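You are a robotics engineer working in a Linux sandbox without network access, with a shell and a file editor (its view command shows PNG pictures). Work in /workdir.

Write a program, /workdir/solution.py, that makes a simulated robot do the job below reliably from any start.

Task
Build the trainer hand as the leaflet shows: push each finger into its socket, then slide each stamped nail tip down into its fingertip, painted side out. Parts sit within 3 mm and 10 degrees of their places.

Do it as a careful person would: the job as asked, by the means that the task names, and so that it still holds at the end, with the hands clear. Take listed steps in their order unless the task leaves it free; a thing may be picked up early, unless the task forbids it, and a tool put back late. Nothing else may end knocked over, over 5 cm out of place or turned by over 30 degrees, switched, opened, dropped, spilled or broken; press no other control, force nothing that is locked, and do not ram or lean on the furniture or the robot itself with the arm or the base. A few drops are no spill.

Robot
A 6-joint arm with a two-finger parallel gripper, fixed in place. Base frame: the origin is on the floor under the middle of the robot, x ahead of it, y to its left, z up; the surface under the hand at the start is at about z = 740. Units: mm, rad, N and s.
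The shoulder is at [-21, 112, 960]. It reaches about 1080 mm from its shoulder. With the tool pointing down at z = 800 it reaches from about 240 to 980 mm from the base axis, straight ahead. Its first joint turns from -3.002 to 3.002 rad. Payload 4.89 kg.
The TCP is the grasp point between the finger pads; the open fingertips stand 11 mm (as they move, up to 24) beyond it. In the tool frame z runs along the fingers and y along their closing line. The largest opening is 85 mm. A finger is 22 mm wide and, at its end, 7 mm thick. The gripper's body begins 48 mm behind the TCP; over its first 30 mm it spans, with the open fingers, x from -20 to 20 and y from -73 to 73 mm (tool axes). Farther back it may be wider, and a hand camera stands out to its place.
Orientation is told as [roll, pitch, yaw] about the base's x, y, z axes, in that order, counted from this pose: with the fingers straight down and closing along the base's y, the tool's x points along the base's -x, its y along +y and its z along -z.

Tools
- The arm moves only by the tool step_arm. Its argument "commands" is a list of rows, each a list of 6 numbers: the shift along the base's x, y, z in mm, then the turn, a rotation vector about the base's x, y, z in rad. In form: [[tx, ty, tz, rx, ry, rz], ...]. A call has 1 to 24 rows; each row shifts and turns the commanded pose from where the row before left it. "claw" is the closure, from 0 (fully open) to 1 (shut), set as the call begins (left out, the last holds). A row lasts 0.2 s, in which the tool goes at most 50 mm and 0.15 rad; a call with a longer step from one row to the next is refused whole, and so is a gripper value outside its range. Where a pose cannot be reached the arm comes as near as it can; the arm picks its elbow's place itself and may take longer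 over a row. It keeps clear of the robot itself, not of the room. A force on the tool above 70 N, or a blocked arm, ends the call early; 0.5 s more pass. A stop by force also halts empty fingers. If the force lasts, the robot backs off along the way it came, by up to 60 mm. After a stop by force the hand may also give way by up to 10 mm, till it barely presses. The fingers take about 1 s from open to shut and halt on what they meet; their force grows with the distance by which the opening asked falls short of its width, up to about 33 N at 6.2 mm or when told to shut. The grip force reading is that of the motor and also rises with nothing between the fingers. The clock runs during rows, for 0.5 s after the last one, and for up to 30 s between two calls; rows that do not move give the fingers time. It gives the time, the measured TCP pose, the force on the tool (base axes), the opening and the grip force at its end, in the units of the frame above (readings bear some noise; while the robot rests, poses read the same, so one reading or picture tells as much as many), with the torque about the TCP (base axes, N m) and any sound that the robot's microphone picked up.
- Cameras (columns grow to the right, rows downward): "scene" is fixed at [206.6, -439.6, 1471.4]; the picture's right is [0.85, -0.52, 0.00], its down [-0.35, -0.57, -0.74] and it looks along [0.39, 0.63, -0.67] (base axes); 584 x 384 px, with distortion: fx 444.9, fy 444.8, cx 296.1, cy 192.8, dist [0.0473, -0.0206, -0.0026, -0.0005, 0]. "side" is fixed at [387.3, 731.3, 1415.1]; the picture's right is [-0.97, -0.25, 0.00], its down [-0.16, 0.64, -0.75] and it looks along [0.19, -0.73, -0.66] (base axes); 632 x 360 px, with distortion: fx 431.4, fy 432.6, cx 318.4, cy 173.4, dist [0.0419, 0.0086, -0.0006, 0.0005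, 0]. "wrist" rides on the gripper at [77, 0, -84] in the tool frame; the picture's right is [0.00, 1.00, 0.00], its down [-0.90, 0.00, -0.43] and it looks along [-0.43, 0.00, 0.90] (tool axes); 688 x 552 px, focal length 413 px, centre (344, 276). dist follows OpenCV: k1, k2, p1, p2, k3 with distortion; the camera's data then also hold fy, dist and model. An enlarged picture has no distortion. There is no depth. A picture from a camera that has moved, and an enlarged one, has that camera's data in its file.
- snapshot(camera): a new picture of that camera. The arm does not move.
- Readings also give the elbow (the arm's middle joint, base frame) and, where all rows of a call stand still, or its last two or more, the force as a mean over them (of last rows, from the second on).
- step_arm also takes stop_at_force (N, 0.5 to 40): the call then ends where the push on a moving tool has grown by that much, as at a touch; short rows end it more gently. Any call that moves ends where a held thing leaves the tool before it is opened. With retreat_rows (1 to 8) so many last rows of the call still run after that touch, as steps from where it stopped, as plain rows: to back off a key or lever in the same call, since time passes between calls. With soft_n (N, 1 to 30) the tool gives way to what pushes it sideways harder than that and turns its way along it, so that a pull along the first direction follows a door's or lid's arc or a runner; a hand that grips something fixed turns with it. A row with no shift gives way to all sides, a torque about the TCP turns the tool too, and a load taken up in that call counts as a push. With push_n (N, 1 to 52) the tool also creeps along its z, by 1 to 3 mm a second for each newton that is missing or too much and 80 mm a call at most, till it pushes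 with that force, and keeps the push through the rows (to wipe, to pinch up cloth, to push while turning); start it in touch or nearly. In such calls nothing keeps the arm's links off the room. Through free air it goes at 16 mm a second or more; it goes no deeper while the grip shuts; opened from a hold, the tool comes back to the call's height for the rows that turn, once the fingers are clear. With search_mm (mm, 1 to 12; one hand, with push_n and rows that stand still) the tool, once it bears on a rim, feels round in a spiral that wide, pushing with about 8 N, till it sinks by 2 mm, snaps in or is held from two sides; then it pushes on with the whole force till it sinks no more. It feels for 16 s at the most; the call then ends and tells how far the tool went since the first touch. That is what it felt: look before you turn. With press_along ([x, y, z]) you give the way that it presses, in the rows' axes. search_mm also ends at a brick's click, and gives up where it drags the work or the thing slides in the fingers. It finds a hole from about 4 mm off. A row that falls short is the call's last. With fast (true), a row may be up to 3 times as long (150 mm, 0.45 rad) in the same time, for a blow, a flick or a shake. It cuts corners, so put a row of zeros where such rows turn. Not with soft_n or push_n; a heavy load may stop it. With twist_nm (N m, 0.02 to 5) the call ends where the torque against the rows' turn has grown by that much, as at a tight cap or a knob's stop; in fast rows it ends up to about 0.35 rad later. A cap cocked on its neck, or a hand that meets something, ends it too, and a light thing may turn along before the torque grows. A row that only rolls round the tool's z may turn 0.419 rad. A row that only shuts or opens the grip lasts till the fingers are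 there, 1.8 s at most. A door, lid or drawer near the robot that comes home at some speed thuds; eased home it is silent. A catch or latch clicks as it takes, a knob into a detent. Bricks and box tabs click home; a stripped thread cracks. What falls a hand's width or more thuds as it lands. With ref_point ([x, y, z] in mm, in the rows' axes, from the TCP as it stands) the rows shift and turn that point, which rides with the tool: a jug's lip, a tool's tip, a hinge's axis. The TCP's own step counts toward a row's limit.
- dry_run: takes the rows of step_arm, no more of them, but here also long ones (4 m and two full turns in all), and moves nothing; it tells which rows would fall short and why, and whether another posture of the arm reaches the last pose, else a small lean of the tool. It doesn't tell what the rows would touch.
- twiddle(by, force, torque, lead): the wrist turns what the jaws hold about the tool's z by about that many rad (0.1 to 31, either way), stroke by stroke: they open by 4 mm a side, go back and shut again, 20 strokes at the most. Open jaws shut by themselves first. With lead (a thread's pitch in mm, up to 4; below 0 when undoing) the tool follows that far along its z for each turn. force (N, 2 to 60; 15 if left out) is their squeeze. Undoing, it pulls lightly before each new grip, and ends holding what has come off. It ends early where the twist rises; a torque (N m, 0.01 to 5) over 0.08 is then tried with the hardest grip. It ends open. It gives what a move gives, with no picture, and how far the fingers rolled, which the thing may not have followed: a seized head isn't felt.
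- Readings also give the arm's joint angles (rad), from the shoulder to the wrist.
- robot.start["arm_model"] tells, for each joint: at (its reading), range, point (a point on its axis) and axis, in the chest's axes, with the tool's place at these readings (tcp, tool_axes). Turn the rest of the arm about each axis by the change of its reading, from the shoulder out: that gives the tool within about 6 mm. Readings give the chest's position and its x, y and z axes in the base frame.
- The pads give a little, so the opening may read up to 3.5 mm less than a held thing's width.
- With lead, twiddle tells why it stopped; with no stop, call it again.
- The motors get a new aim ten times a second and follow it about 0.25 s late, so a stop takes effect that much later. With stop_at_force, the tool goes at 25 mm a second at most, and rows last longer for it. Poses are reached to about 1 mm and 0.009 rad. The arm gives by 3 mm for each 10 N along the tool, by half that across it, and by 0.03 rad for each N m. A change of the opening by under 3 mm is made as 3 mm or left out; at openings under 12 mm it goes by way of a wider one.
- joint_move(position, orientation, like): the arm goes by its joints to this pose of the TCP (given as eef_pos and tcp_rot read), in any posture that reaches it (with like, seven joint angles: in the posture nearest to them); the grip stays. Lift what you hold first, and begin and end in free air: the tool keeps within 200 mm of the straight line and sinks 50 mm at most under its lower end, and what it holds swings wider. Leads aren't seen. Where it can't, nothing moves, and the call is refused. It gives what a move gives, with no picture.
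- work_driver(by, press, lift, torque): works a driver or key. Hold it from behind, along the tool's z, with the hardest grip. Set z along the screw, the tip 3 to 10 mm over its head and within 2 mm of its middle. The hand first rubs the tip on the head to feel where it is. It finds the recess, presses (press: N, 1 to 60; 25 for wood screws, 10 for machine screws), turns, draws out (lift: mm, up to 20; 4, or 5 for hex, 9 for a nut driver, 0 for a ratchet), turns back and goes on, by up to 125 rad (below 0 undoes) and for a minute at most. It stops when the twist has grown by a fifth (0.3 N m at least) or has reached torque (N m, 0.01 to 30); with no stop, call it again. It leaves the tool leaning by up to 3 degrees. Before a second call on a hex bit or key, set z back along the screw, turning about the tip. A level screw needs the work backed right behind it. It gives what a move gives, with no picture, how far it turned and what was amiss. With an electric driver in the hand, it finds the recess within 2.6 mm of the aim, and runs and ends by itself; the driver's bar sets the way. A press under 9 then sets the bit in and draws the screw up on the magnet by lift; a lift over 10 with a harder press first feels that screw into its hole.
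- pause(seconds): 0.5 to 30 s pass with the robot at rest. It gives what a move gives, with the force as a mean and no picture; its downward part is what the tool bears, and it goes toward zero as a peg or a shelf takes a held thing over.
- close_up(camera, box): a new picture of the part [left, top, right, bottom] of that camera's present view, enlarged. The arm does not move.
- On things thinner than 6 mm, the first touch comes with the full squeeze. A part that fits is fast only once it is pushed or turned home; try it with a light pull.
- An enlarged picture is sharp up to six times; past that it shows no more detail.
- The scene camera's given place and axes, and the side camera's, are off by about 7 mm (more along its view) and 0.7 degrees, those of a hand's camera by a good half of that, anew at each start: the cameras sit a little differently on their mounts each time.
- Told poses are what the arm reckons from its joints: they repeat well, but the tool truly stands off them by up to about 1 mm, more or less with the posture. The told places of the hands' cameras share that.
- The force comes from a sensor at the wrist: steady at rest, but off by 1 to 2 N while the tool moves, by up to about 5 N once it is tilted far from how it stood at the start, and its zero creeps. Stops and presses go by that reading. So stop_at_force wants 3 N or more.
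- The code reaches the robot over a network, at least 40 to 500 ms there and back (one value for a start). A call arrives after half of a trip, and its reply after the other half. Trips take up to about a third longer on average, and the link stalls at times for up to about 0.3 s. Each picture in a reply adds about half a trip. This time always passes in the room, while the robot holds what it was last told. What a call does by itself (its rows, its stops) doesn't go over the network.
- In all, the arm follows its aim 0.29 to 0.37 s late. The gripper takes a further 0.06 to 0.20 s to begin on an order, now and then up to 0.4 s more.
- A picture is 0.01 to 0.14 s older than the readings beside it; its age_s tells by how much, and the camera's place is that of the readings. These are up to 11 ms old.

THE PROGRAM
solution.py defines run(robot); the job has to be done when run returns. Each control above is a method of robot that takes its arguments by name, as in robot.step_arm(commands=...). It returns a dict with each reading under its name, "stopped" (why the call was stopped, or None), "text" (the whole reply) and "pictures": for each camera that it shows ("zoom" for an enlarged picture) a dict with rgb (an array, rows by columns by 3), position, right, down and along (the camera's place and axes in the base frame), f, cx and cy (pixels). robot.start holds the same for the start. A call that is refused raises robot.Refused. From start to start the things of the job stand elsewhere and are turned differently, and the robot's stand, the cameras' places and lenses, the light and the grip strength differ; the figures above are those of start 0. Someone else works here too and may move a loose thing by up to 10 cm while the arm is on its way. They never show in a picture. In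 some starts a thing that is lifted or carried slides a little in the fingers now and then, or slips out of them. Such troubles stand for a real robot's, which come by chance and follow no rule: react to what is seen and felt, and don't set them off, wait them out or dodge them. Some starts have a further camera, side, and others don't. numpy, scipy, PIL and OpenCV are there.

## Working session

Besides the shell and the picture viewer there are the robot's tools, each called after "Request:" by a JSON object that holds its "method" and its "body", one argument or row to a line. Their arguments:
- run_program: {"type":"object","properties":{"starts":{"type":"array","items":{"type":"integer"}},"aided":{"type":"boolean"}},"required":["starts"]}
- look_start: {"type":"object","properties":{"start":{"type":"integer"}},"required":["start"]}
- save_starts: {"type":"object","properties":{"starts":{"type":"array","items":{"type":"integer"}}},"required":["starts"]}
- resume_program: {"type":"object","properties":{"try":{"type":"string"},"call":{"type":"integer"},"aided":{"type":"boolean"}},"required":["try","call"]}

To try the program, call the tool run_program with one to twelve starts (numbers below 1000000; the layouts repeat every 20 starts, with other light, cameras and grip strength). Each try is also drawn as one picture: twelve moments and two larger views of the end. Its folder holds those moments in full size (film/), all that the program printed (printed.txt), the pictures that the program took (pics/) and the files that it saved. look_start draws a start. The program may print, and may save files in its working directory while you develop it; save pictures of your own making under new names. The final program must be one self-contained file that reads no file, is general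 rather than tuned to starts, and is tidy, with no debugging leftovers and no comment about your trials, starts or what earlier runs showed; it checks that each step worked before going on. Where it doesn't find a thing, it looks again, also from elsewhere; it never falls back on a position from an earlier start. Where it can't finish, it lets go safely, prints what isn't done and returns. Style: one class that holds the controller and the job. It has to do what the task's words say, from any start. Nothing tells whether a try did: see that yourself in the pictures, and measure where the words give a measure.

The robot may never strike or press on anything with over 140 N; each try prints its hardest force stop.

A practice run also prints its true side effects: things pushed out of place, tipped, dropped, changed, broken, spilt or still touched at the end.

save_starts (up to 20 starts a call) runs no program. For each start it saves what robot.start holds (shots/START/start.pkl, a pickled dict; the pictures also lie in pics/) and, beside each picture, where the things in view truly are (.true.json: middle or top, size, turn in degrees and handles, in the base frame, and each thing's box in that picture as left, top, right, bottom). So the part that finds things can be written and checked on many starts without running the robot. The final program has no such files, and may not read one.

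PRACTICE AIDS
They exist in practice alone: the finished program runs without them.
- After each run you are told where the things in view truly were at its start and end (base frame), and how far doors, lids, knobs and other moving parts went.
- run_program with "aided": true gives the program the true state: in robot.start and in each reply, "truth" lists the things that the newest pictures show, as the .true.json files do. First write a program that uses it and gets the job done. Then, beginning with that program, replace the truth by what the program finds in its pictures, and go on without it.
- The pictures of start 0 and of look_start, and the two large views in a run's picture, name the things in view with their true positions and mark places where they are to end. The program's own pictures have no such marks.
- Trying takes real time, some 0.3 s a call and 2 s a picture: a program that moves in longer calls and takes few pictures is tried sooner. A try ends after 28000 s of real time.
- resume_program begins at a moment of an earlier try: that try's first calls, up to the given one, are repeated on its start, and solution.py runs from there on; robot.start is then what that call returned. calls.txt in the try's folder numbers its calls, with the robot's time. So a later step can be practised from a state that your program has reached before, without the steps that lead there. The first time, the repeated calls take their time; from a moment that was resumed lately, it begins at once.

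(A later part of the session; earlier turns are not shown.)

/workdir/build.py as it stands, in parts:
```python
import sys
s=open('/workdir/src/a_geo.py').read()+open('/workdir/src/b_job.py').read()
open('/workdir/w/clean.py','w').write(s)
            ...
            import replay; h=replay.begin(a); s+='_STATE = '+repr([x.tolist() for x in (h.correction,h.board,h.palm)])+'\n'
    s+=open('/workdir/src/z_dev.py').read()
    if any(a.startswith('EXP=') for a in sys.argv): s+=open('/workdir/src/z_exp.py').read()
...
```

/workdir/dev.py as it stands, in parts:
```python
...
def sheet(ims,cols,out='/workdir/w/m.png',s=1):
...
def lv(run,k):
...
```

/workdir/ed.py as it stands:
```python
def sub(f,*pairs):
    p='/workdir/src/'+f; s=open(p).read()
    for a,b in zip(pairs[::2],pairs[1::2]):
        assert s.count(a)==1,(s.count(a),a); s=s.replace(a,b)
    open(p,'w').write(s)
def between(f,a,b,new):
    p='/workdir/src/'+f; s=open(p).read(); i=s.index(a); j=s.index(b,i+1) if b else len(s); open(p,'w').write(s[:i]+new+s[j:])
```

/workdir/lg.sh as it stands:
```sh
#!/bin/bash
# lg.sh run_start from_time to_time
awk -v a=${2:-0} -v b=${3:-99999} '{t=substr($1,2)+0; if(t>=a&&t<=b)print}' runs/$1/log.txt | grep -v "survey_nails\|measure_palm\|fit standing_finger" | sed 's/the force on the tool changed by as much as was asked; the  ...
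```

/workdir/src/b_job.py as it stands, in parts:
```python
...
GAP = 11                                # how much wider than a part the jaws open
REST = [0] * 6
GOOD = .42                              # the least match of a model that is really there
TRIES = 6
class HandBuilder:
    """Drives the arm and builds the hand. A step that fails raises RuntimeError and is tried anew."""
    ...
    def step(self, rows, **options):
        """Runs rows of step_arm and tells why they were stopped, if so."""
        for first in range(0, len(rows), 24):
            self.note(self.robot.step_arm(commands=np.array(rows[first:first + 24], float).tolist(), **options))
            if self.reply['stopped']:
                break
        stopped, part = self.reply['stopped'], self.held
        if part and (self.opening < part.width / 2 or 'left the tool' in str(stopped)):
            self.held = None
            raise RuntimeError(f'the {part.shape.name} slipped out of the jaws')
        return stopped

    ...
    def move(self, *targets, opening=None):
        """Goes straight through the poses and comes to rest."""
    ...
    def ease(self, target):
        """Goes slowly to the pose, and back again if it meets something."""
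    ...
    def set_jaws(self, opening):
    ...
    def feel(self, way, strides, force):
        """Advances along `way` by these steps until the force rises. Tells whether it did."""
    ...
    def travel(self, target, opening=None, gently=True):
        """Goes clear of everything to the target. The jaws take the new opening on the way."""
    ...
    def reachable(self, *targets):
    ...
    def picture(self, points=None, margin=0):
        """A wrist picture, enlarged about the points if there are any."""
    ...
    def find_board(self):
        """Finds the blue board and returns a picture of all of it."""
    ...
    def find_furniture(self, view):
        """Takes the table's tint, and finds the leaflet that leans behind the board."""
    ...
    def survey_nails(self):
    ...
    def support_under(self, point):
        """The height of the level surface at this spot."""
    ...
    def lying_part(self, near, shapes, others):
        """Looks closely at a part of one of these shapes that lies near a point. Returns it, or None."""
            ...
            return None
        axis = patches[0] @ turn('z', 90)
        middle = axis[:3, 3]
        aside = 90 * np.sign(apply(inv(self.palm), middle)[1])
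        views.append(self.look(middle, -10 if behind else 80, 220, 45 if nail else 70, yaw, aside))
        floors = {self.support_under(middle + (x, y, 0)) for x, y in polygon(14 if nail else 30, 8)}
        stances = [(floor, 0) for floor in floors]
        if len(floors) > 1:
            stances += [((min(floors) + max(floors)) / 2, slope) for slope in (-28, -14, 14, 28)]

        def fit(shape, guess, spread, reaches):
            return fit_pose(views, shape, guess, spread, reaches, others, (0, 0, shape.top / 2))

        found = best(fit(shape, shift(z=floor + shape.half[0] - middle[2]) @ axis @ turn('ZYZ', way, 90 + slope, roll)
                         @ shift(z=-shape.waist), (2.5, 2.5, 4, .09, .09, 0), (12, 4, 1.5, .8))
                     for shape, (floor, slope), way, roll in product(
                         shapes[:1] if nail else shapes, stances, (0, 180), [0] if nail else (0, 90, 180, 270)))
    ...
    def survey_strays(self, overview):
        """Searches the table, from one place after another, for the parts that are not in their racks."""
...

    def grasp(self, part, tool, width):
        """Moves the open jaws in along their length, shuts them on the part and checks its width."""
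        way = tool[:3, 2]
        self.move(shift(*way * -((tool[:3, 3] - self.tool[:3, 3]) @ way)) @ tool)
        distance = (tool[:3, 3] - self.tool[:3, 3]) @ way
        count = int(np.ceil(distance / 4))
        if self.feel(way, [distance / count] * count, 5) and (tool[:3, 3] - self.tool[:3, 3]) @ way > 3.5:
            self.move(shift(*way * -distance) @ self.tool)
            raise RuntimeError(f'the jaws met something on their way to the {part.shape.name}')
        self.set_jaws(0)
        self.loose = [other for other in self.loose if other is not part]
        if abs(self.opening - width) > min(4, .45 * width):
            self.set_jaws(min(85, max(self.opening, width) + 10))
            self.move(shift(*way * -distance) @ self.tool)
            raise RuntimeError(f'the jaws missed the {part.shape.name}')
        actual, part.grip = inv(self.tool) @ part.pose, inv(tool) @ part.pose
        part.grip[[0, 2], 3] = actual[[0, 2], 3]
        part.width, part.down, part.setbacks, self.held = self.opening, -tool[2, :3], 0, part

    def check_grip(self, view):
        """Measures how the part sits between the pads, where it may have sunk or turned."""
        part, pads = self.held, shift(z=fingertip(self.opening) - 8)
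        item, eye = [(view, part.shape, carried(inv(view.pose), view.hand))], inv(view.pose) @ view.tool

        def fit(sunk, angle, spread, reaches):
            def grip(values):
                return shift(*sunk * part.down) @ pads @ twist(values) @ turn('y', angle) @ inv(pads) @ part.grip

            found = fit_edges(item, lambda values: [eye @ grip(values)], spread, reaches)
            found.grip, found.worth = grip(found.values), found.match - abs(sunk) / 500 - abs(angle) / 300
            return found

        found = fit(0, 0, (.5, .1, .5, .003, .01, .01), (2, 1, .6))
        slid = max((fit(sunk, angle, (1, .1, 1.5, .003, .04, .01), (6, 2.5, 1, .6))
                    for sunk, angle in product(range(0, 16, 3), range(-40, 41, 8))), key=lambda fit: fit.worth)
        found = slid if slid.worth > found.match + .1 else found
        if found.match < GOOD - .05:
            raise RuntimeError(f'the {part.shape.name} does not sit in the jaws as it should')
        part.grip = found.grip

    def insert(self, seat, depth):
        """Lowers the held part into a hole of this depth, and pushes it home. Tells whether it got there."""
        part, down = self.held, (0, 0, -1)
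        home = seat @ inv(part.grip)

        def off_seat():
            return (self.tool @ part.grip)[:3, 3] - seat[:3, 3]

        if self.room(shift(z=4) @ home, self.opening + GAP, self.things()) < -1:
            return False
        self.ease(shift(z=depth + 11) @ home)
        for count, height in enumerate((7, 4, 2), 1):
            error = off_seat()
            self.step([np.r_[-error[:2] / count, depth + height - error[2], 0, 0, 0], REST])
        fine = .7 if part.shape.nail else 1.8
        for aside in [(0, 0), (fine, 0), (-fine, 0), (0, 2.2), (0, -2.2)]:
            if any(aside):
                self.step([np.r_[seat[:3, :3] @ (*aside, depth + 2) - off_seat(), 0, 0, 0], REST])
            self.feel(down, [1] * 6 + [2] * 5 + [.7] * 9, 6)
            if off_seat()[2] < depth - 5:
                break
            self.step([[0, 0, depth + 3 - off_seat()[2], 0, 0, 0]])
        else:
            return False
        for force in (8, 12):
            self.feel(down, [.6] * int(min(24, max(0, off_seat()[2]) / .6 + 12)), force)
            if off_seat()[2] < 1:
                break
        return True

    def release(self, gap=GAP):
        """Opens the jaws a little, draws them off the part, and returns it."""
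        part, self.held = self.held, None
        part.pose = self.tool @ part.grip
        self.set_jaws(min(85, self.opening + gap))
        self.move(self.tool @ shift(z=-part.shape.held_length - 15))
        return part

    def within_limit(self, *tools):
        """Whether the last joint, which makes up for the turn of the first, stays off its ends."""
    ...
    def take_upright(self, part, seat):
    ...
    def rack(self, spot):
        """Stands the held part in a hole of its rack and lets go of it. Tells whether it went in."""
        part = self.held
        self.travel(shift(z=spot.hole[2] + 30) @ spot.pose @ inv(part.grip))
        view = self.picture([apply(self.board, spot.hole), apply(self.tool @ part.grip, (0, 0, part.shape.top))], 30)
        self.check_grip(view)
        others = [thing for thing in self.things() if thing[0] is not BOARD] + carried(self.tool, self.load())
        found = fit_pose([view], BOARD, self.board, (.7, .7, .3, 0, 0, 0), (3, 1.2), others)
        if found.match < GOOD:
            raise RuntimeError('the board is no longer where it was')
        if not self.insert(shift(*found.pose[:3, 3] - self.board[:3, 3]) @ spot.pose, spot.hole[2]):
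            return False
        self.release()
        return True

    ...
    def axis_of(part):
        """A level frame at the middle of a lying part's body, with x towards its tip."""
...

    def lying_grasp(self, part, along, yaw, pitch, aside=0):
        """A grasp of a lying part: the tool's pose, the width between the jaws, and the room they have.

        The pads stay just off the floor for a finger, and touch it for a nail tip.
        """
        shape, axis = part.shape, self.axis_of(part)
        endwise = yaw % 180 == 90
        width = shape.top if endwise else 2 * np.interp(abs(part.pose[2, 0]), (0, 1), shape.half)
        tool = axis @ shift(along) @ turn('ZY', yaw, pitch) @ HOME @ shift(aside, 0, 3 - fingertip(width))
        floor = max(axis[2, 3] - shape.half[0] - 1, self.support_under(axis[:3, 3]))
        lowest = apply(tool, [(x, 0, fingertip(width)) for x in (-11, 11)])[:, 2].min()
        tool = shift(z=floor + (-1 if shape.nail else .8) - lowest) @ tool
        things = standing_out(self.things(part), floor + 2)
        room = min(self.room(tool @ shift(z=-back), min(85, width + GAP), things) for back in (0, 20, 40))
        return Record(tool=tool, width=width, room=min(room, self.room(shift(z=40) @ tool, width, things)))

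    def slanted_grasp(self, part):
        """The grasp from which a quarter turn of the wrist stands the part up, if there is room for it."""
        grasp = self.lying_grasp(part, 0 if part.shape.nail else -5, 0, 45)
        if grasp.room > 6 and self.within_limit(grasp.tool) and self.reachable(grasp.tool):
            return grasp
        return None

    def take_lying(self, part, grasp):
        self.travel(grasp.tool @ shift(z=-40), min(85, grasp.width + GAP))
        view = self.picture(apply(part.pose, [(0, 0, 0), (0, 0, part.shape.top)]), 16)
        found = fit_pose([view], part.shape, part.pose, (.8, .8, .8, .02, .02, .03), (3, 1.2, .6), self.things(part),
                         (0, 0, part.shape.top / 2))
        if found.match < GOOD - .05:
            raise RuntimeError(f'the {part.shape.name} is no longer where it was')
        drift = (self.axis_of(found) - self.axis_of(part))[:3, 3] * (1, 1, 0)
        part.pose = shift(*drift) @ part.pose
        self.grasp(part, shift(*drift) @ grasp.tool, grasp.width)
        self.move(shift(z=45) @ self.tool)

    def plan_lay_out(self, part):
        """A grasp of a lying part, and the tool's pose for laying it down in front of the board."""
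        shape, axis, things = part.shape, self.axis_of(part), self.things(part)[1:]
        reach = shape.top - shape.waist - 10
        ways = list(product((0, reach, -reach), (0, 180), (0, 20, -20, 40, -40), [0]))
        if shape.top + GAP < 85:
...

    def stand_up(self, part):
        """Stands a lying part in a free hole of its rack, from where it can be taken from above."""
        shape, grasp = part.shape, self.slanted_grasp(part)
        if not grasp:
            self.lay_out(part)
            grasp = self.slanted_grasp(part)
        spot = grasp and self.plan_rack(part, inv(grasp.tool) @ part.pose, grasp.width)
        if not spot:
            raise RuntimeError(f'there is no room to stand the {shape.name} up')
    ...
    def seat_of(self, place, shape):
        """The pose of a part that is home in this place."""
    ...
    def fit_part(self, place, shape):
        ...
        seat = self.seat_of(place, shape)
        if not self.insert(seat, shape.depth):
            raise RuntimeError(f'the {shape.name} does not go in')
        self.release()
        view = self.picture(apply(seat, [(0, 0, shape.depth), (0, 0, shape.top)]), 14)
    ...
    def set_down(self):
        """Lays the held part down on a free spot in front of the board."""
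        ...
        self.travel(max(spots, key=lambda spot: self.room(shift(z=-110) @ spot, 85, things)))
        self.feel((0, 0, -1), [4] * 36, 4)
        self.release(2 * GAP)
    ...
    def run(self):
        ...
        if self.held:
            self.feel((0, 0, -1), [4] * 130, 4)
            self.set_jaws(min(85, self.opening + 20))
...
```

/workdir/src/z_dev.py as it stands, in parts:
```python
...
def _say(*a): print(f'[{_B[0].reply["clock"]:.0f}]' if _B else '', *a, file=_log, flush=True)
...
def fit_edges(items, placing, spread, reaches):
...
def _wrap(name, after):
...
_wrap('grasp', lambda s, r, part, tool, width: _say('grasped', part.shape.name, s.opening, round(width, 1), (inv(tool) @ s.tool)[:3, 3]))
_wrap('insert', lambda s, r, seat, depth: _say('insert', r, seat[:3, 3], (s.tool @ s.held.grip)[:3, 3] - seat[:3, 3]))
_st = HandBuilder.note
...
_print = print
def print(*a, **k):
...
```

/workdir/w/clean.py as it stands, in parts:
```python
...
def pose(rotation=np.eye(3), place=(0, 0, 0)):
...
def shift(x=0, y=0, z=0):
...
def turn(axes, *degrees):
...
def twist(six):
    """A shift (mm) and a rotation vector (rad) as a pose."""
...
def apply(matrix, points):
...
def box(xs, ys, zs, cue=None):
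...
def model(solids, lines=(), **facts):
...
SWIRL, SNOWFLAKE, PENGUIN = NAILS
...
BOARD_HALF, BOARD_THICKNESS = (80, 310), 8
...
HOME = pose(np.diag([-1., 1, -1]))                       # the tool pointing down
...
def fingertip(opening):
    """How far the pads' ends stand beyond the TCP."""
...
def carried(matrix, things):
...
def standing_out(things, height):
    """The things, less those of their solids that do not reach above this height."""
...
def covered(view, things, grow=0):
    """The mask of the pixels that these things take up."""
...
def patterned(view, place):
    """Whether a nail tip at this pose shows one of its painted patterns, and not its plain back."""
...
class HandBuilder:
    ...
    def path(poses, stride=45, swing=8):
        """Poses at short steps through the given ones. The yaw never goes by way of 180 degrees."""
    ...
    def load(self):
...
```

View /workdir/w/m.png

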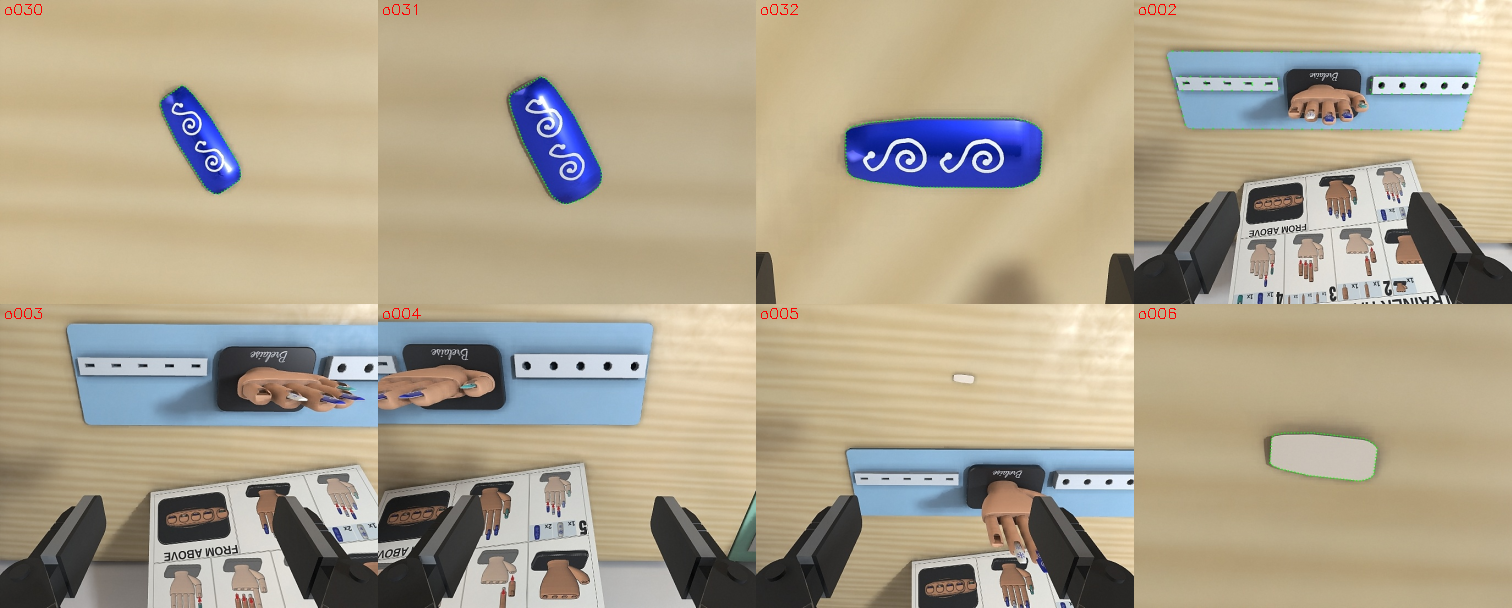

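```bash
cd /workdir && python - <<'E'
from ed import *
between('b_job.py','    def grasp(self','    def check_grip','''    def grasp(self, part, tool, width):
        """Moves the open jaws in along their length, shuts them on the part and checks its width.

        A nail tip that is taken by its rim would shoot out of the full squeeze, and gets a light one.
        """
        way, by_rim = tool[:3, 2], part.shape.nail and not part.upright
        self.move(shift(*way * -((tool[:3, 3] - self.tool[:3, 3]) @ way)) @ tool)
        distance = (tool[:3, 3] - self.tool[:3, 3]) @ way
        count = int(np.ceil(distance / 4))
        strides = [(distance - 6) / count] * count + [.6] * 10 if by_rim else [distance / count] * count
        if self.feel(way, strides, 3.5 if by_rim else 5) and (tool[:3, 3] - self.tool[:3, 3]) @ way > 3.5:
            self.move(shift(*way * -distance) @ self.tool)
            raise RuntimeError(f'the jaws met something on their way to the {part.shape.name}')
        self.set_jaws(width - 3.5 if by_rim else 0)
        self.loose = [other for other in self.loose if other is not part]
        if abs(self.opening - width) > (2 if by_rim else min(4, .45 * width)):
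            self.set_jaws(min(85, max(self.opening, width) + 10))
            self.move(shift(*way * -distance) @ self.tool)
            raise RuntimeError(f'the jaws missed the {part.shape.name}')
        actual, part.grip = inv(self.tool) @ part.pose, inv(tool) @ part.pose
        part.grip[[0, 2], 3] = actual[[0, 2], 3]
        part.width, part.down, part.setbacks, self.held = self.opening, -tool[2, :3], 0, part

''')
sub('b_job.py','''        if part and (self.opening < part.width / 2 or 'left the tool' in str(stopped)):
''','''        if part and (self.opening < max(part.width / 2, part.width - 2.5) or 'left the tool' in str(stopped)):
''')
between('b_job.py','    def insert(self','    def release','''    def off_seat(self, seat):
        return (self.tool @ self.held.grip)[:3, 3] - seat[:3, 3]

    def enter(self, seat, depth, least=5):
        """Lowers the held part into a hole of this depth. Tells whether it went in by `least` or more."""
        part = self.held
        home = seat @ inv(part.grip)
        if self.room(shift(z=4) @ home, self.opening + GAP, self.things()) < -1:
            return False
        self.ease(shift(z=depth + 11) @ home)
        for count, height in enumerate((7, 4, 2), 1):
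            error = self.off_seat(seat)
            self.step([np.r_[-error[:2] / count, depth + height - error[2], 0, 0, 0], REST])
        fine = .7 if part.shape.nail else 1.8
        for aside in [(0, 0), (fine, 0), (-fine, 0), (0, 2.2), (0, -2.2)]:
            if any(aside):
                self.step([np.r_[seat[:3, :3] @ (*aside, depth + 2) - self.off_seat(seat), 0, 0, 0], REST])
            self.feel(DOWN, [1] * 6 + [2] * 5 + [.7] * 9, least + 1)
            if self.off_seat(seat)[2] < depth - least:
                return True
            self.step([[0, 0, depth + 3 - self.off_seat(seat)[2], 0, 0, 0]])
        return False

    def push_home(self, seat):
        for force in (8, 12):
            self.feel(DOWN, [.6] * int(min(24, max(0, self.off_seat(seat)[2]) / .6 + 12)), force)
            if self.off_seat(seat)[2] < 1:
                break

''')
sub('b_job.py','''        if not self.insert(shift(*found.pose[:3, 3] - self.board[:3, 3]) @ spot.pose, spot.hole[2]):
            return False
''','''        seat = shift(*found.pose[:3, 3] - self.board[:3, 3]) @ spot.pose
        if not self.enter(seat, spot.hole[2], 3 if part.shape.nail else 5):
            return False
        if not part.shape.nail:
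            self.push_home(seat)
''','''        if not self.insert(seat, shape.depth):
            raise RuntimeError(f'the {shape.name} does not go in')
''','''        if not self.enter(seat, shape.depth):
            raise RuntimeError(f'the {shape.name} does not go in')
        self.push_home(seat)
''')
between('b_job.py','    def lying_grasp','    def stand_up','''    def lying_grasp(self, part, along, yaw, pitch, aside=0):
        """A grasp of a lying part: the tool's pose, the jaws' width on it and round it, and their room.

        The pads stay just off the floor for a finger, and touch it for a nail tip.
        """
        shape, axis = part.shape, self.axis_of(part)
        endwise = yaw % 180 == 90
        width = shape.top if endwise else 2 * np.interp(abs(part.pose[2, 0]), (0, 1), shape.half)
        opening = min(85, width + (7 if shape.nail else GAP))
        tool = axis @ shift(along) @ turn('ZY', yaw, pitch) @ HOME @ shift(aside, 0, 3 - fingertip(width))
        floor = max(axis[2, 3] - shape.half[0] - 3, self.support_under(axis[:3, 3]))
        lowest = apply(tool, [(x, 0, fingertip(width)) for x in (-11, 11)])[:, 2].min()
        tool = shift(z=floor + (-1.5 if shape.nail else .8) - lowest) @ tool
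        things = standing_out(self.things(part), floor + 2)
        room = min(self.room(tool @ shift(z=-back), opening, things) for back in (0, 20, 40))
        return Record(tool=tool, width=width, opening=opening, room=min(room, self.room(shift(z=40) @ tool, width, things)))

    def propped_grasp(self, part):
        """The grasp of a nail tip that is propped on an edge, with the pads' corners reaching under its sides."""
        width, things = 2 * part.shape.half[1], self.things(part)
        axis = self.axis_of(part) @ turn('y', -np.degrees(np.arcsin(part.pose[2, 2])))
        for along, under in product((1, 0, -1, -2, -3), (4.6, 4)):
            tool = axis @ shift(along, 0, -under) @ turn('y', 62) @ HOME @ shift(11, 0, -fingertip(width))
            if min(self.room(tool @ shift(z=-back), width + 8, things) for back in (0, 20, 40)) > .7:
                return Record(tool=tool, width=width, opening=width + 8)
        return None

    def slanted_grasp(self, part):
        """The grasp from which a turn of the wrist stands the part up, or None if there is no room for it."""
        grasp = self.propped_grasp(part) if part.shape.nail else self.lying_grasp(part, -5, 0, 45)
        if grasp and (part.shape.nail or grasp.room > 6) and self.within_limit(grasp.tool) and self.reachable(grasp.tool):
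            return grasp
        return None

    def take_lying(self, part, grasp):
        self.travel(grasp.tool @ shift(z=-40), grasp.opening)
        view = self.picture(apply(part.pose, [(0, 0, 0), (0, 0, part.shape.top)]), 16)
        middle = self.axis_of(part)
        found = fit_edges([(view, part.shape, carried(inv(view.pose), self.things(part) + view.hand))],
                          lambda values: [inv(view.pose) @ middle @ twist([*values[:2], 0, 0, 0, values[2]])
                                          @ inv(middle) @ part.pose], (1, 1, .03), (3, 1.2, .8))
        if found.match < GOOD - .1:
            raise RuntimeError(f'the {part.shape.name} is no longer where it was')
        drift = shift(*middle[:3, :2] @ found.values[:2])
        part.pose = drift @ part.pose
        self.grasp(part, drift @ grasp.tool, grasp.width)
        self.move(shift(z=45) @ self.tool)

    def laying_spots(self, shape):
        """Level frames at which to let go of a part, each with the frame in which it then comes to rest.

        A finger lies in front of the board. A nail tip tilts off the board's edge and stays propped on it.
        """
        if not shape.nail:
            return [[self.board @ shift(-150, y, shape.half[0] - BOARD_THICKNESS) @ turn('z', yaw)] * 2
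                    for y, yaw in product((200, 60, -150), (90, -90, 45, -45))]
        half_x, half_y = BOARD_HALF
        edges = [self.board @ shift(x, y) @ turn('z', yaw) for x, y, yaw in
                 [(half_x, -180, 180), (half_x, 200, 180), (45, half_y, -90), (45, -half_y, 90), (-half_x, 200, 0)]]
        middle = shift(-7.5, 0, shape.half[0])
        return [(edge @ middle, edge @ turn('y', -17) @ middle) for edge in edges]

    def plan_lay_out(self, part):
        """A grasp of a lying part, and the tool's pose for laying it down where a slanted grasp has room."""
        shape, axis, things = part.shape, self.axis_of(part), self.things(part)
        reach = shape.top - shape.waist - 10
        ways = [] if shape.nail else list(product((0, reach, -reach), (0, 180), (0, 20, -20, 40, -40), [0]))
        if shape.top + GAP < 85:
            ways += product([shape.top / 2 - shape.waist], (90, -90), (0, 20, -20), (0, 5, -5))
        grasps = [(self.lying_grasp(part, *way), (abs(way[0]) + abs(way[2]) + abs(way[3])) / 15) for way in ways]
        grasps.sort(key=lambda pair: pair[1] - min(pair[0].room, 6))
        for (grasp, _), (spot, rest) in product(grasps, self.laying_spots(shape)):
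            laid, tool = Record(shape=shape, pose=rest @ inv(axis) @ part.pose), spot @ inv(axis) @ grasp.tool
            if (grasp.room > 1.5 and self.within_limit(grasp.tool, tool)
                    and self.room(tool, grasp.opening, standing_out(things, spot[2, 3])) > 10
                    and self.reachable(grasp.tool, tool) and self.slanted_grasp(laid)):
                return grasp, tool
        raise RuntimeError(f'there is no room to take the {shape.name}')

    def lay_out(self, part):
        """Lays a part down again where the slanted grasp has room."""
        grasp, tool = self.plan_lay_out(part)
        self.take_lying(part, grasp)
        self.travel(shift(z=25) @ tool)
        self.feel(DOWN, [4] * 4 + [.8] * 16, 4)
        self.loose.append(self.release())
        seen = self.lying_part(self.axis_of(part)[:3, 3], [part.shape], self.things(part))
        if not seen:
            raise RuntimeError(f'the {part.shape.name} is not where it was laid')
        part.pose = seen.pose

''')
sub('b_job.py','self.feel((0, 0, -1), [4] * 36, 4)','self.feel(DOWN, [4] * 36, 4)','self.feel((0, 0, -1), [4] * 130, 4)','self.feel(DOWN, [4] * 130, 4)',
'REST = [0] * 6\n','REST, DOWN = [0] * 6, (0, 0, -1)\n',
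'''for slope in (-28, -14, 14, 28)]''','''for slope in (-30, -17, 17, 30)]''')
sub('z_dev.py',"_wrap('insert', lambda s, r, seat, depth:","_wrap('push_home', lambda s, r, seat: _say('pushed', s.off_seat(seat)))\n_wrap('enter', lambda s, r, seat, depth, least=5:")
E
cat > src/z_exp.py <<'E'

def _find(s, spot):
    part = s.lying_part(np.array([*spot[:2], 745.]), [SWIRL], s.things())
    if not part:
        s.loose = []; s.survey_nails(); s.survey_strays(s.find_board()); part = s.loose.pop()
    return part

def _exp(s):
    s.move(shift(z=60) @ s.tool); s.find_furniture(s.find_board())
    spot = np.array(_SPOT)
    for k in range(_EXP):
        s.loose = []; part = _find(s, spot); s.loose = [part]
        side = 'back' if part.pose[2, 0] > 0 else 'paint'
        try:
            if not part.upright:
                spot = s.axis_of(part)[:3, 3]; part = s.stand_up(part)
            s.take_upright(part, s.seat_of('little', SWIRL))
            _print('EXP', side, 'ok', s.reply['clock']); _say('EXP', side, 'ok')
            goal = shift(*apply(s.board, (-150, -100, 70))) @ turn('ZX', 40 * k - 120 if k % 7 else 10, 25 * (-1) ** k) @ HOME
            s.travel(goal); s.move(shift(z=-28) @ goal); s.release(); spot = apply(part.pose, (0, 0, 17))
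        except RuntimeError as e:
            _print('EXP', side, 'LOST', e, s.reply['clock']); _say('EXP', side, 'LOST', e)
            if s.held: s.set_down()
HandBuilder.run = _exp
E
python build.py 016_start34 SEED=9 "SPOT=(433,22)" EXP=6
```

```text
(no output)
```

Request:
{"method": "resume_program", "body": {
  "try": "019_start34",
  "call": 287
}}

```text
start 34: the program ran to its end; ended at 965 s after 184 calls; force stops 0; side effects: none; picture: runs/023_start34/film.png
truly, at the start (base frame, mm): trainer long finger middle [575.0, 364.0, 798.0], turned -76.0 degrees; trainer thumb middle [503.0, 297.0, 750.0], turned 0.0 degrees; trainer medium finger middle [575.0, 280.0, 791.0], turned -112.0 degrees; trainer little finger middle [575.0, 238.0, 784.0], turned -82.0 degrees; trainer medium finger middle [575.0, 196.0, 791.0], turned -65.0 degrees; blue swirl nail tip middle [573.0, -31.0, 765.0], turned -90.0 degrees; white snowflake nail tip middle [573.0, -73.0, 765.0], turned -90.0 degrees; blue swirl nail tip middle [573.0, -115.0, 765.0], turned -90.0 degrees; teal penguin nail tip middle [573.0, -157.0, 765.0], turned -90.0 degrees; blue swirl nail tip middle [573.0, -199.0, 765.0], turned -90.0 degrees
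truly, at the end (base frame, mm): trainer long finger middle [597.0, 88.0, 882.0], turned -90.0 degrees; trainer thumb middle [598.0, 145.0, 829.0], turned -90.0 degrees; trainer medium finger middle [598.0, 63.0, 875.0], turned -90.0 degrees; trainer little finger middle [598.0, 37.0, 868.0], turned -90.0 degrees; trainer medium finger middle [598.0, 114.0, 875.0], turned -90.0 degrees; blue swirl nail tip middle [640.0, 397.0, 747.0], turned -5.0 degrees; white snowflake nail tip middle [592.0, 63.0, 920.0], turned -90.0 degrees; blue swirl nail tip middle [592.0, 114.0, 920.0], turned -90.0 degrees; teal penguin nail tip middle [592.0, 145.0, 862.0], turned -90.0 degrees; blue swirl nail tip middle [592.0, 88.0, 934.0], turned -90.0 degrees; trainer palm middle [597.0, 82.0, 798.0], turned -90.0 degrees; blue parts board middle [596.0, 80.0, 752.0], turned -90.0 degrees; trainer hand leaflet middle [882.0, 101.0, 873.0], turned -81.0 degrees; wrist cushion middle [459.0, 753.0, 759.0], turned -88.0 degrees
EXP back ok 714.3
EXP paint LOST something is in the way 783.5
EXP back LOST the arm did not get there (None) 814.7
EXP back LOST the blue swirl nail tip slipped out of the jaws 847.6
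EXP back LOST something is in the way 932.9
EXP back LOST something is in the way 964.5
clock 964.5 real 560 cpu 18 pictures 38
```

```bash
cd /workdir && ./lg.sh 023_start34 590 1100 170 | grep -v "check_hand\|board_in\|find_palm\| look \|survey \[" | head -90
```

```text
[608]    best lying_part blue swirl nail tip [444.85  36.77 742.41] 0.83
[608]    fit lying_part blue swirl nail tip [1, 2] [-0.62  0.07  0.09  0.   -0.18] 0.81 63
[617] picture 3 take_lying [434.15  23.32 801.45]
[617]    fit take_lying blue swirl nail tip [3] [ 0.05  0.04 -0.48] 0.64 16
[624]    feel 3.5 stopped in row 21: F [434.5   23.39 762.72] [-0.2, 1.0, 0.0] 41.2 foot 
[627] grasped blue swirl nail tip 34.0 34 [-0.3   0.45 -2.49]
[637]    feel 4 stopped in row 16: F [641.   399.19 771.42] [-0.7, 0.8, 0.3] 34.0 foot [640.8  416.09 749.58]
[646]    best lying_part blue swirl nail tip [640.44 415.29 741.85] 0.76
[646]    fit lying_part blue swirl nail tip [4, 5] [-0.93 -0.09  0.    0.2   0.02] 0.75 53
[656] picture 6 take_lying [639.99 363.43 799.21]
[656]    fit take_lying blue swirl nail tip [6] [-0.09  0.19 -0.13] 0.77 25
[663]    feel 3.5 None [640.45 389.7  768.86] [2.2, 0.9, -1.2] 21.3 foot 
[665] grasped blue swirl nail tip 12.7 13.0 [-0.37 -0.08 -0.73]
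[681] picture 7 rack [556.59 -71.04 822.93]
[681]    fit check_grip blue swirl nail tip [7] [ 0.1   0.03  0.01 -0.02  0.05 -0.08] 0.62 8
[681]    grip  [ 0.1   0.03  0.01 -0.02  0.05 -0.08]
[681]    fit rack  [7] [ 0.3  -1.   -0.09] 0.71 181
[690]    feel 4 stopped in row 6: F [557.53 -71.69 792.03] [0.5, 0.0, -2.3] 12.7 foot [574.27 -71.54 757.72]
[696]    feel 4 stopped in row 9: F [557.33 -72.69 788.03] [0.8, -0.2, -3.1] 12.7 foot [574.07 -72.54 753.72]
[696] insert True [574.17 -72.23 748.16] [-0.1  -0.32  5.56]
[706] picture 8 take_upright [573.45 -71.29 817.89]
[706]    fit take_upright blue swirl nail tip [8] [-0.95 -0.48 -0.05 -1.7  -0.07] 0.64 5
[710]    feel 5 None [575.74 -71.09 790.14] [-0.2, 0.6, 0.0] 13.7 foot 
[713] grasped blue swirl nail tip 3.2 3.1 [-0.24 -0.06  0.33]
[714] EXP back ok
[731]    best lying_part blue swirl nail tip [443.81  -1.2  741.35] 0.82
[731]    fit lying_part blue swirl nail tip [9, 10] [-0.   -0.    0.   -0.01  0.07] 0.82 67
[740] picture 11 take_lying [446.98 -17.77 801.17]
[740]    fit take_lying blue swirl nail tip [11] [-0.2  -0.05 -0.67] 0.85 34
[746]    feel 3.5 stopped in row 20: F [447.35 -17.96 762.62] [0.0, 0.8, 0.1] 41.2 foot 
[749] grasped blue swirl nail tip 33.6 34 [-0.4  -0.32 -2.39]
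[763]    feel 4 stopped in row 15: F [640.65 399.24 771.62] [-0.5, 0.8, -0.1] 33.6 foot [640.24 416.31 749.6 ]
[771]    best lying_part blue swirl nail tip [639.82 415.67 740.95] 0.86
[771]    fit lying_part blue swirl nail tip [12, 13] [-1.43 -0.02 -0.    0.01 -0.39] 0.85 70
[782] STOP stopped in row 5: the arm was blocked (forearm on something outside); the commanded pose i [638.92 363.34 826.43] 20.7 [2.5, 0.5, -1.2]
[784] EXP paint LOST something is in the way
[803]    best lying_part blue swirl nail tip [640.08 415.8  741.33] 0.92
[803]    fit lying_part blue swirl nail tip [17, 18] [-1.64 -0.01  0.01 -0.04 -0.82] 0.9 82
[813] STOP stopped in row 5: the arm was blocked (forearm on something outside); the commanded pose i [642.63 363.16 809.86] 20.7 [2.3, 1.1, -3.4]
[815] EXP back LOST the arm did not get there (None)
[821]    best lying_part blue swirl nail tip [640.05 415.66 741.38] 0.92
[821]    fit lying_part blue swirl nail tip [19, 20] [-1.65 -0.01  0.02 -0.04 -0.64] 0.9 81
[832] picture 21 take_lying [640.76 363.17 796.37]
[832]    fit take_lying blue swirl nail tip [21] [ 0.02  0.34 -0.14] 0.88 33
[838]    feel 3.5 None [640.13 390.02 766.86] [2.0, 0.7, -0.8] 20.3 foot 
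[841] grasped blue swirl nail tip 13.1 13.0 [ 0.17 -0.64 -0.44]
[848] STOP stopped in row 22: the held thing left the tool; the commanded pose is now the measured on [ 555.93  -71.98 1017.16] 9.1 [0.8, -0.5, -2.2]
[848] EXP back LOST the blue swirl nail tip slipped out of the jaws
[880]    best lying_part blue swirl nail tip [ 391.32 -182.3   743.4 ] 0.7
[880]    fit lying_part blue swirl nail tip [28, 29] [-1.81 -0.    0.02 -0.01 -0.21] 0.71 50
[890] picture 30 take_lying [ 375.55 -176.53  800.98]
[890]    fit take_lying blue swirl nail tip [30] [-0.14  0.72 -0.19] 0.61 13
[897]    feel 3.5 stopped in row 19: F [ 374.94 -177.38  762.57] [-0.4, 0.7, 0.4] 41.6 foot 
[899] grasped blue swirl nail tip 34.0 34 [ 0.02 -0.29 -2.24]
[912]    feel 4 stopped in row 14: F [641.74 398.52 773.27] [-0.4, 0.7, -0.1] 34.0 foot [641.72 415.61 751.58]
[921]    best lying_part blue swirl nail tip [640.36 415.25 741.77] 0.85
[921]    fit lying_part blue swirl nail tip [31, 32] [-1.08 -0.04  0.01  0.18  1.  ] 0.85 71
[931] STOP stopped in row 6: the arm was blocked (forearm on something outside); the commanded pose i [640.93 367.12 828.07] 20.3 [1.8, 0.6, -1.2]
[933] EXP back LOST something is in the way
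[953]    best lying_part blue swirl nail tip [640.52 415.03 741.29] 0.81
[953]    fit lying_part blue swirl nail tip [36, 37] [-0.91 -0.02  0.02 -0.15 -0.44] 0.81 64
[963] STOP stopped in row 6: the arm was blocked (forearm on something outside); the commanded pose i [642.24 365.31 832.77] 20.3 [1.4, 0.4, -1.4]
[964] EXP back LOST something is in the way
```

View /workdir/runs/023_start34/film.png

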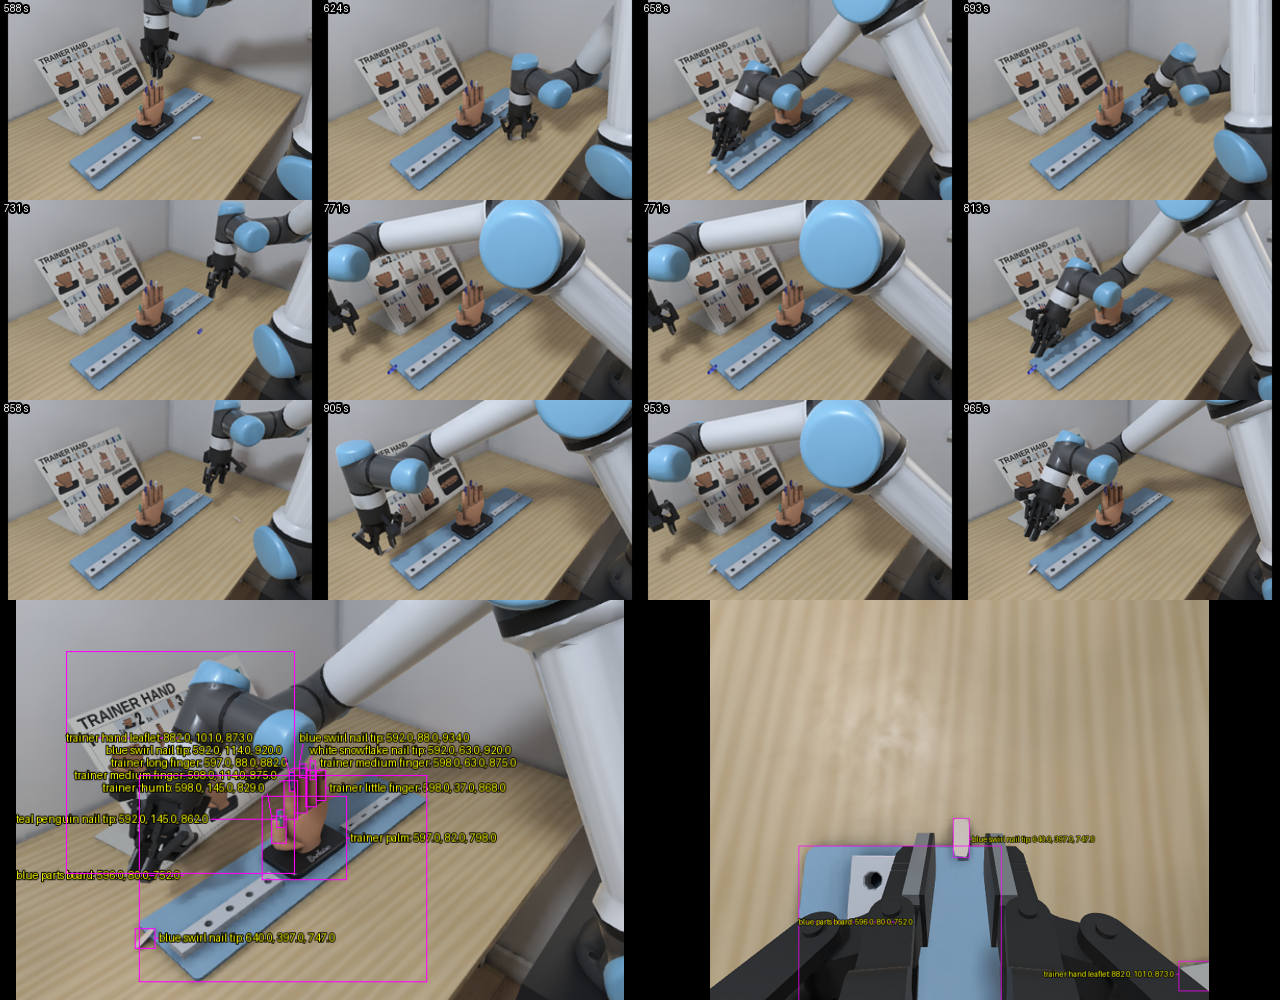

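```bash
cd /workdir && python - <<'E'
import pickle,numpy as np
np.set_printoptions(precision=3,suppress=True,linewidth=150)
for k in (0,3,7):
    s=pickle.load(open(f'shots/{k}/start.pkl','rb')); m=s['arm_model']
    if k==0:
        for key in m: print(key); print(np.array(m[key]))
    print(s['chest position'],s['chest axes'],s['elbow'],s['eef_pos'],s['joint angles'],m['point'][0], m['point'][1])
E
```

```text
at
[ 0.627 -0.273  0.     1.995  1.723  1.57   0.627]
range
[[-2.967  2.967]
 [-1.658  1.955]
 [ 0.     0.   ]
 [ 0.035  2.862]
 [-1.152  4.765]
 [-2.967  2.967]
 [-3.054  3.054]]
point
[[ 60.    0.    0. ]
 [-21.  111.7   0. ]
 [-21.  111.7   0. ]
 [-36.9 -61.6 409.3]
 [276.9 165.8 350.3]
 [202.4 268.6 350.3]
 [283.4 327.5 250.4]]
axis
[[ 0.     0.     1.   ]
 [-0.587  0.81   0.   ]
 [ 0.     0.     0.   ]
 [-0.587  0.81   0.   ]
 [ 0.587 -0.81   0.   ]
 [-0.81  -0.587 -0.002]
 [ 0.001  0.002 -1.   ]]
slides
[False False False False False False False]
tcp
[283.6 327.7 108.4]
tool_axes
[[-1.     0.    -0.001]
 [ 0.     1.     0.002]
 [ 0.001  0.002 -1.   ]]
[-0.0, 0.0, 959.9] [[1.0, 0.0, 0.0], [0.0, 1.0, 0.0], [0.0, 0.0, 1.0]] [-36.9, -62.0, 1369.0] [283.4, 327.6, 1068.6] [0.627, -0.272, 0.0, 1.995, 1.723, 1.571, 0.627] [60.0, 0.0, 0.0] [-21.0, 111.7, 0.0]
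[0.1, 0.1, 959.9] [[1.0, 0.0004, 0.0], [-0.0004, 1.0, 0.0], [0.0, 0.0, 1.0]] [118.0, 4.1, 1381.0] [596.0, 110.6, 1018.7] [-0.044, 0.136, 0.0, 1.745, 1.88, 1.571, -0.044] [60.0, 0.0, 0.0] [66.1, 137.9, 0.0]
[0.1, 0.0, 960.0] [[1.0, 0.0, 0.0], [0.0, 1.0, 0.0], [0.0, 0.0, 1.0]] [102.0, -33.1, 1381.9] [521.9, -282.3, 1015.6] [-0.799, 0.124, 0.0, 1.768, 1.894, 1.569, -0.799] [60.0, 0.0, 0.0] [159.0, 96.2, 0.0]
```

```bash
cd /workdir && cat > w/t11.py <<'E'
import sys; sys.path.insert(0,'/workdir')
from replay import *
from dev import lv,sheet
ims=[]
for k in (12,17,19):
    v=lv('023_start34',k); P=shift(640,415.7,742.5)@turn('z',-90)@turn('y',90-15)
    face=covered(v,[(model([box((-1.5,-1),(-3.5,3.5),(26,33))]),P)]); print(face.sum(),np.median(v.red[face]),np.percentile(v.yellow[face],[3,50,70,97]),patterned(v,P))
    im=v.rgb[:,:,::-1].copy(); ims.append(im)
ims+=[cv2.imread(f'runs/023_start34/o0{k}.jpg') for k in ('06','07','21')]
sheet(ims,3,s=.7)
E
python w/t11.py
```

```text
1928 0.835275056771934 [-1.89 -1.67 -1.39 -0.22] True
1972 0.8468490270897746 [-1.9  -1.69 -1.47 -0.23] True
2040 0.8444571224972606 [-1.9  -1.68 -1.41 -0.22] True
```

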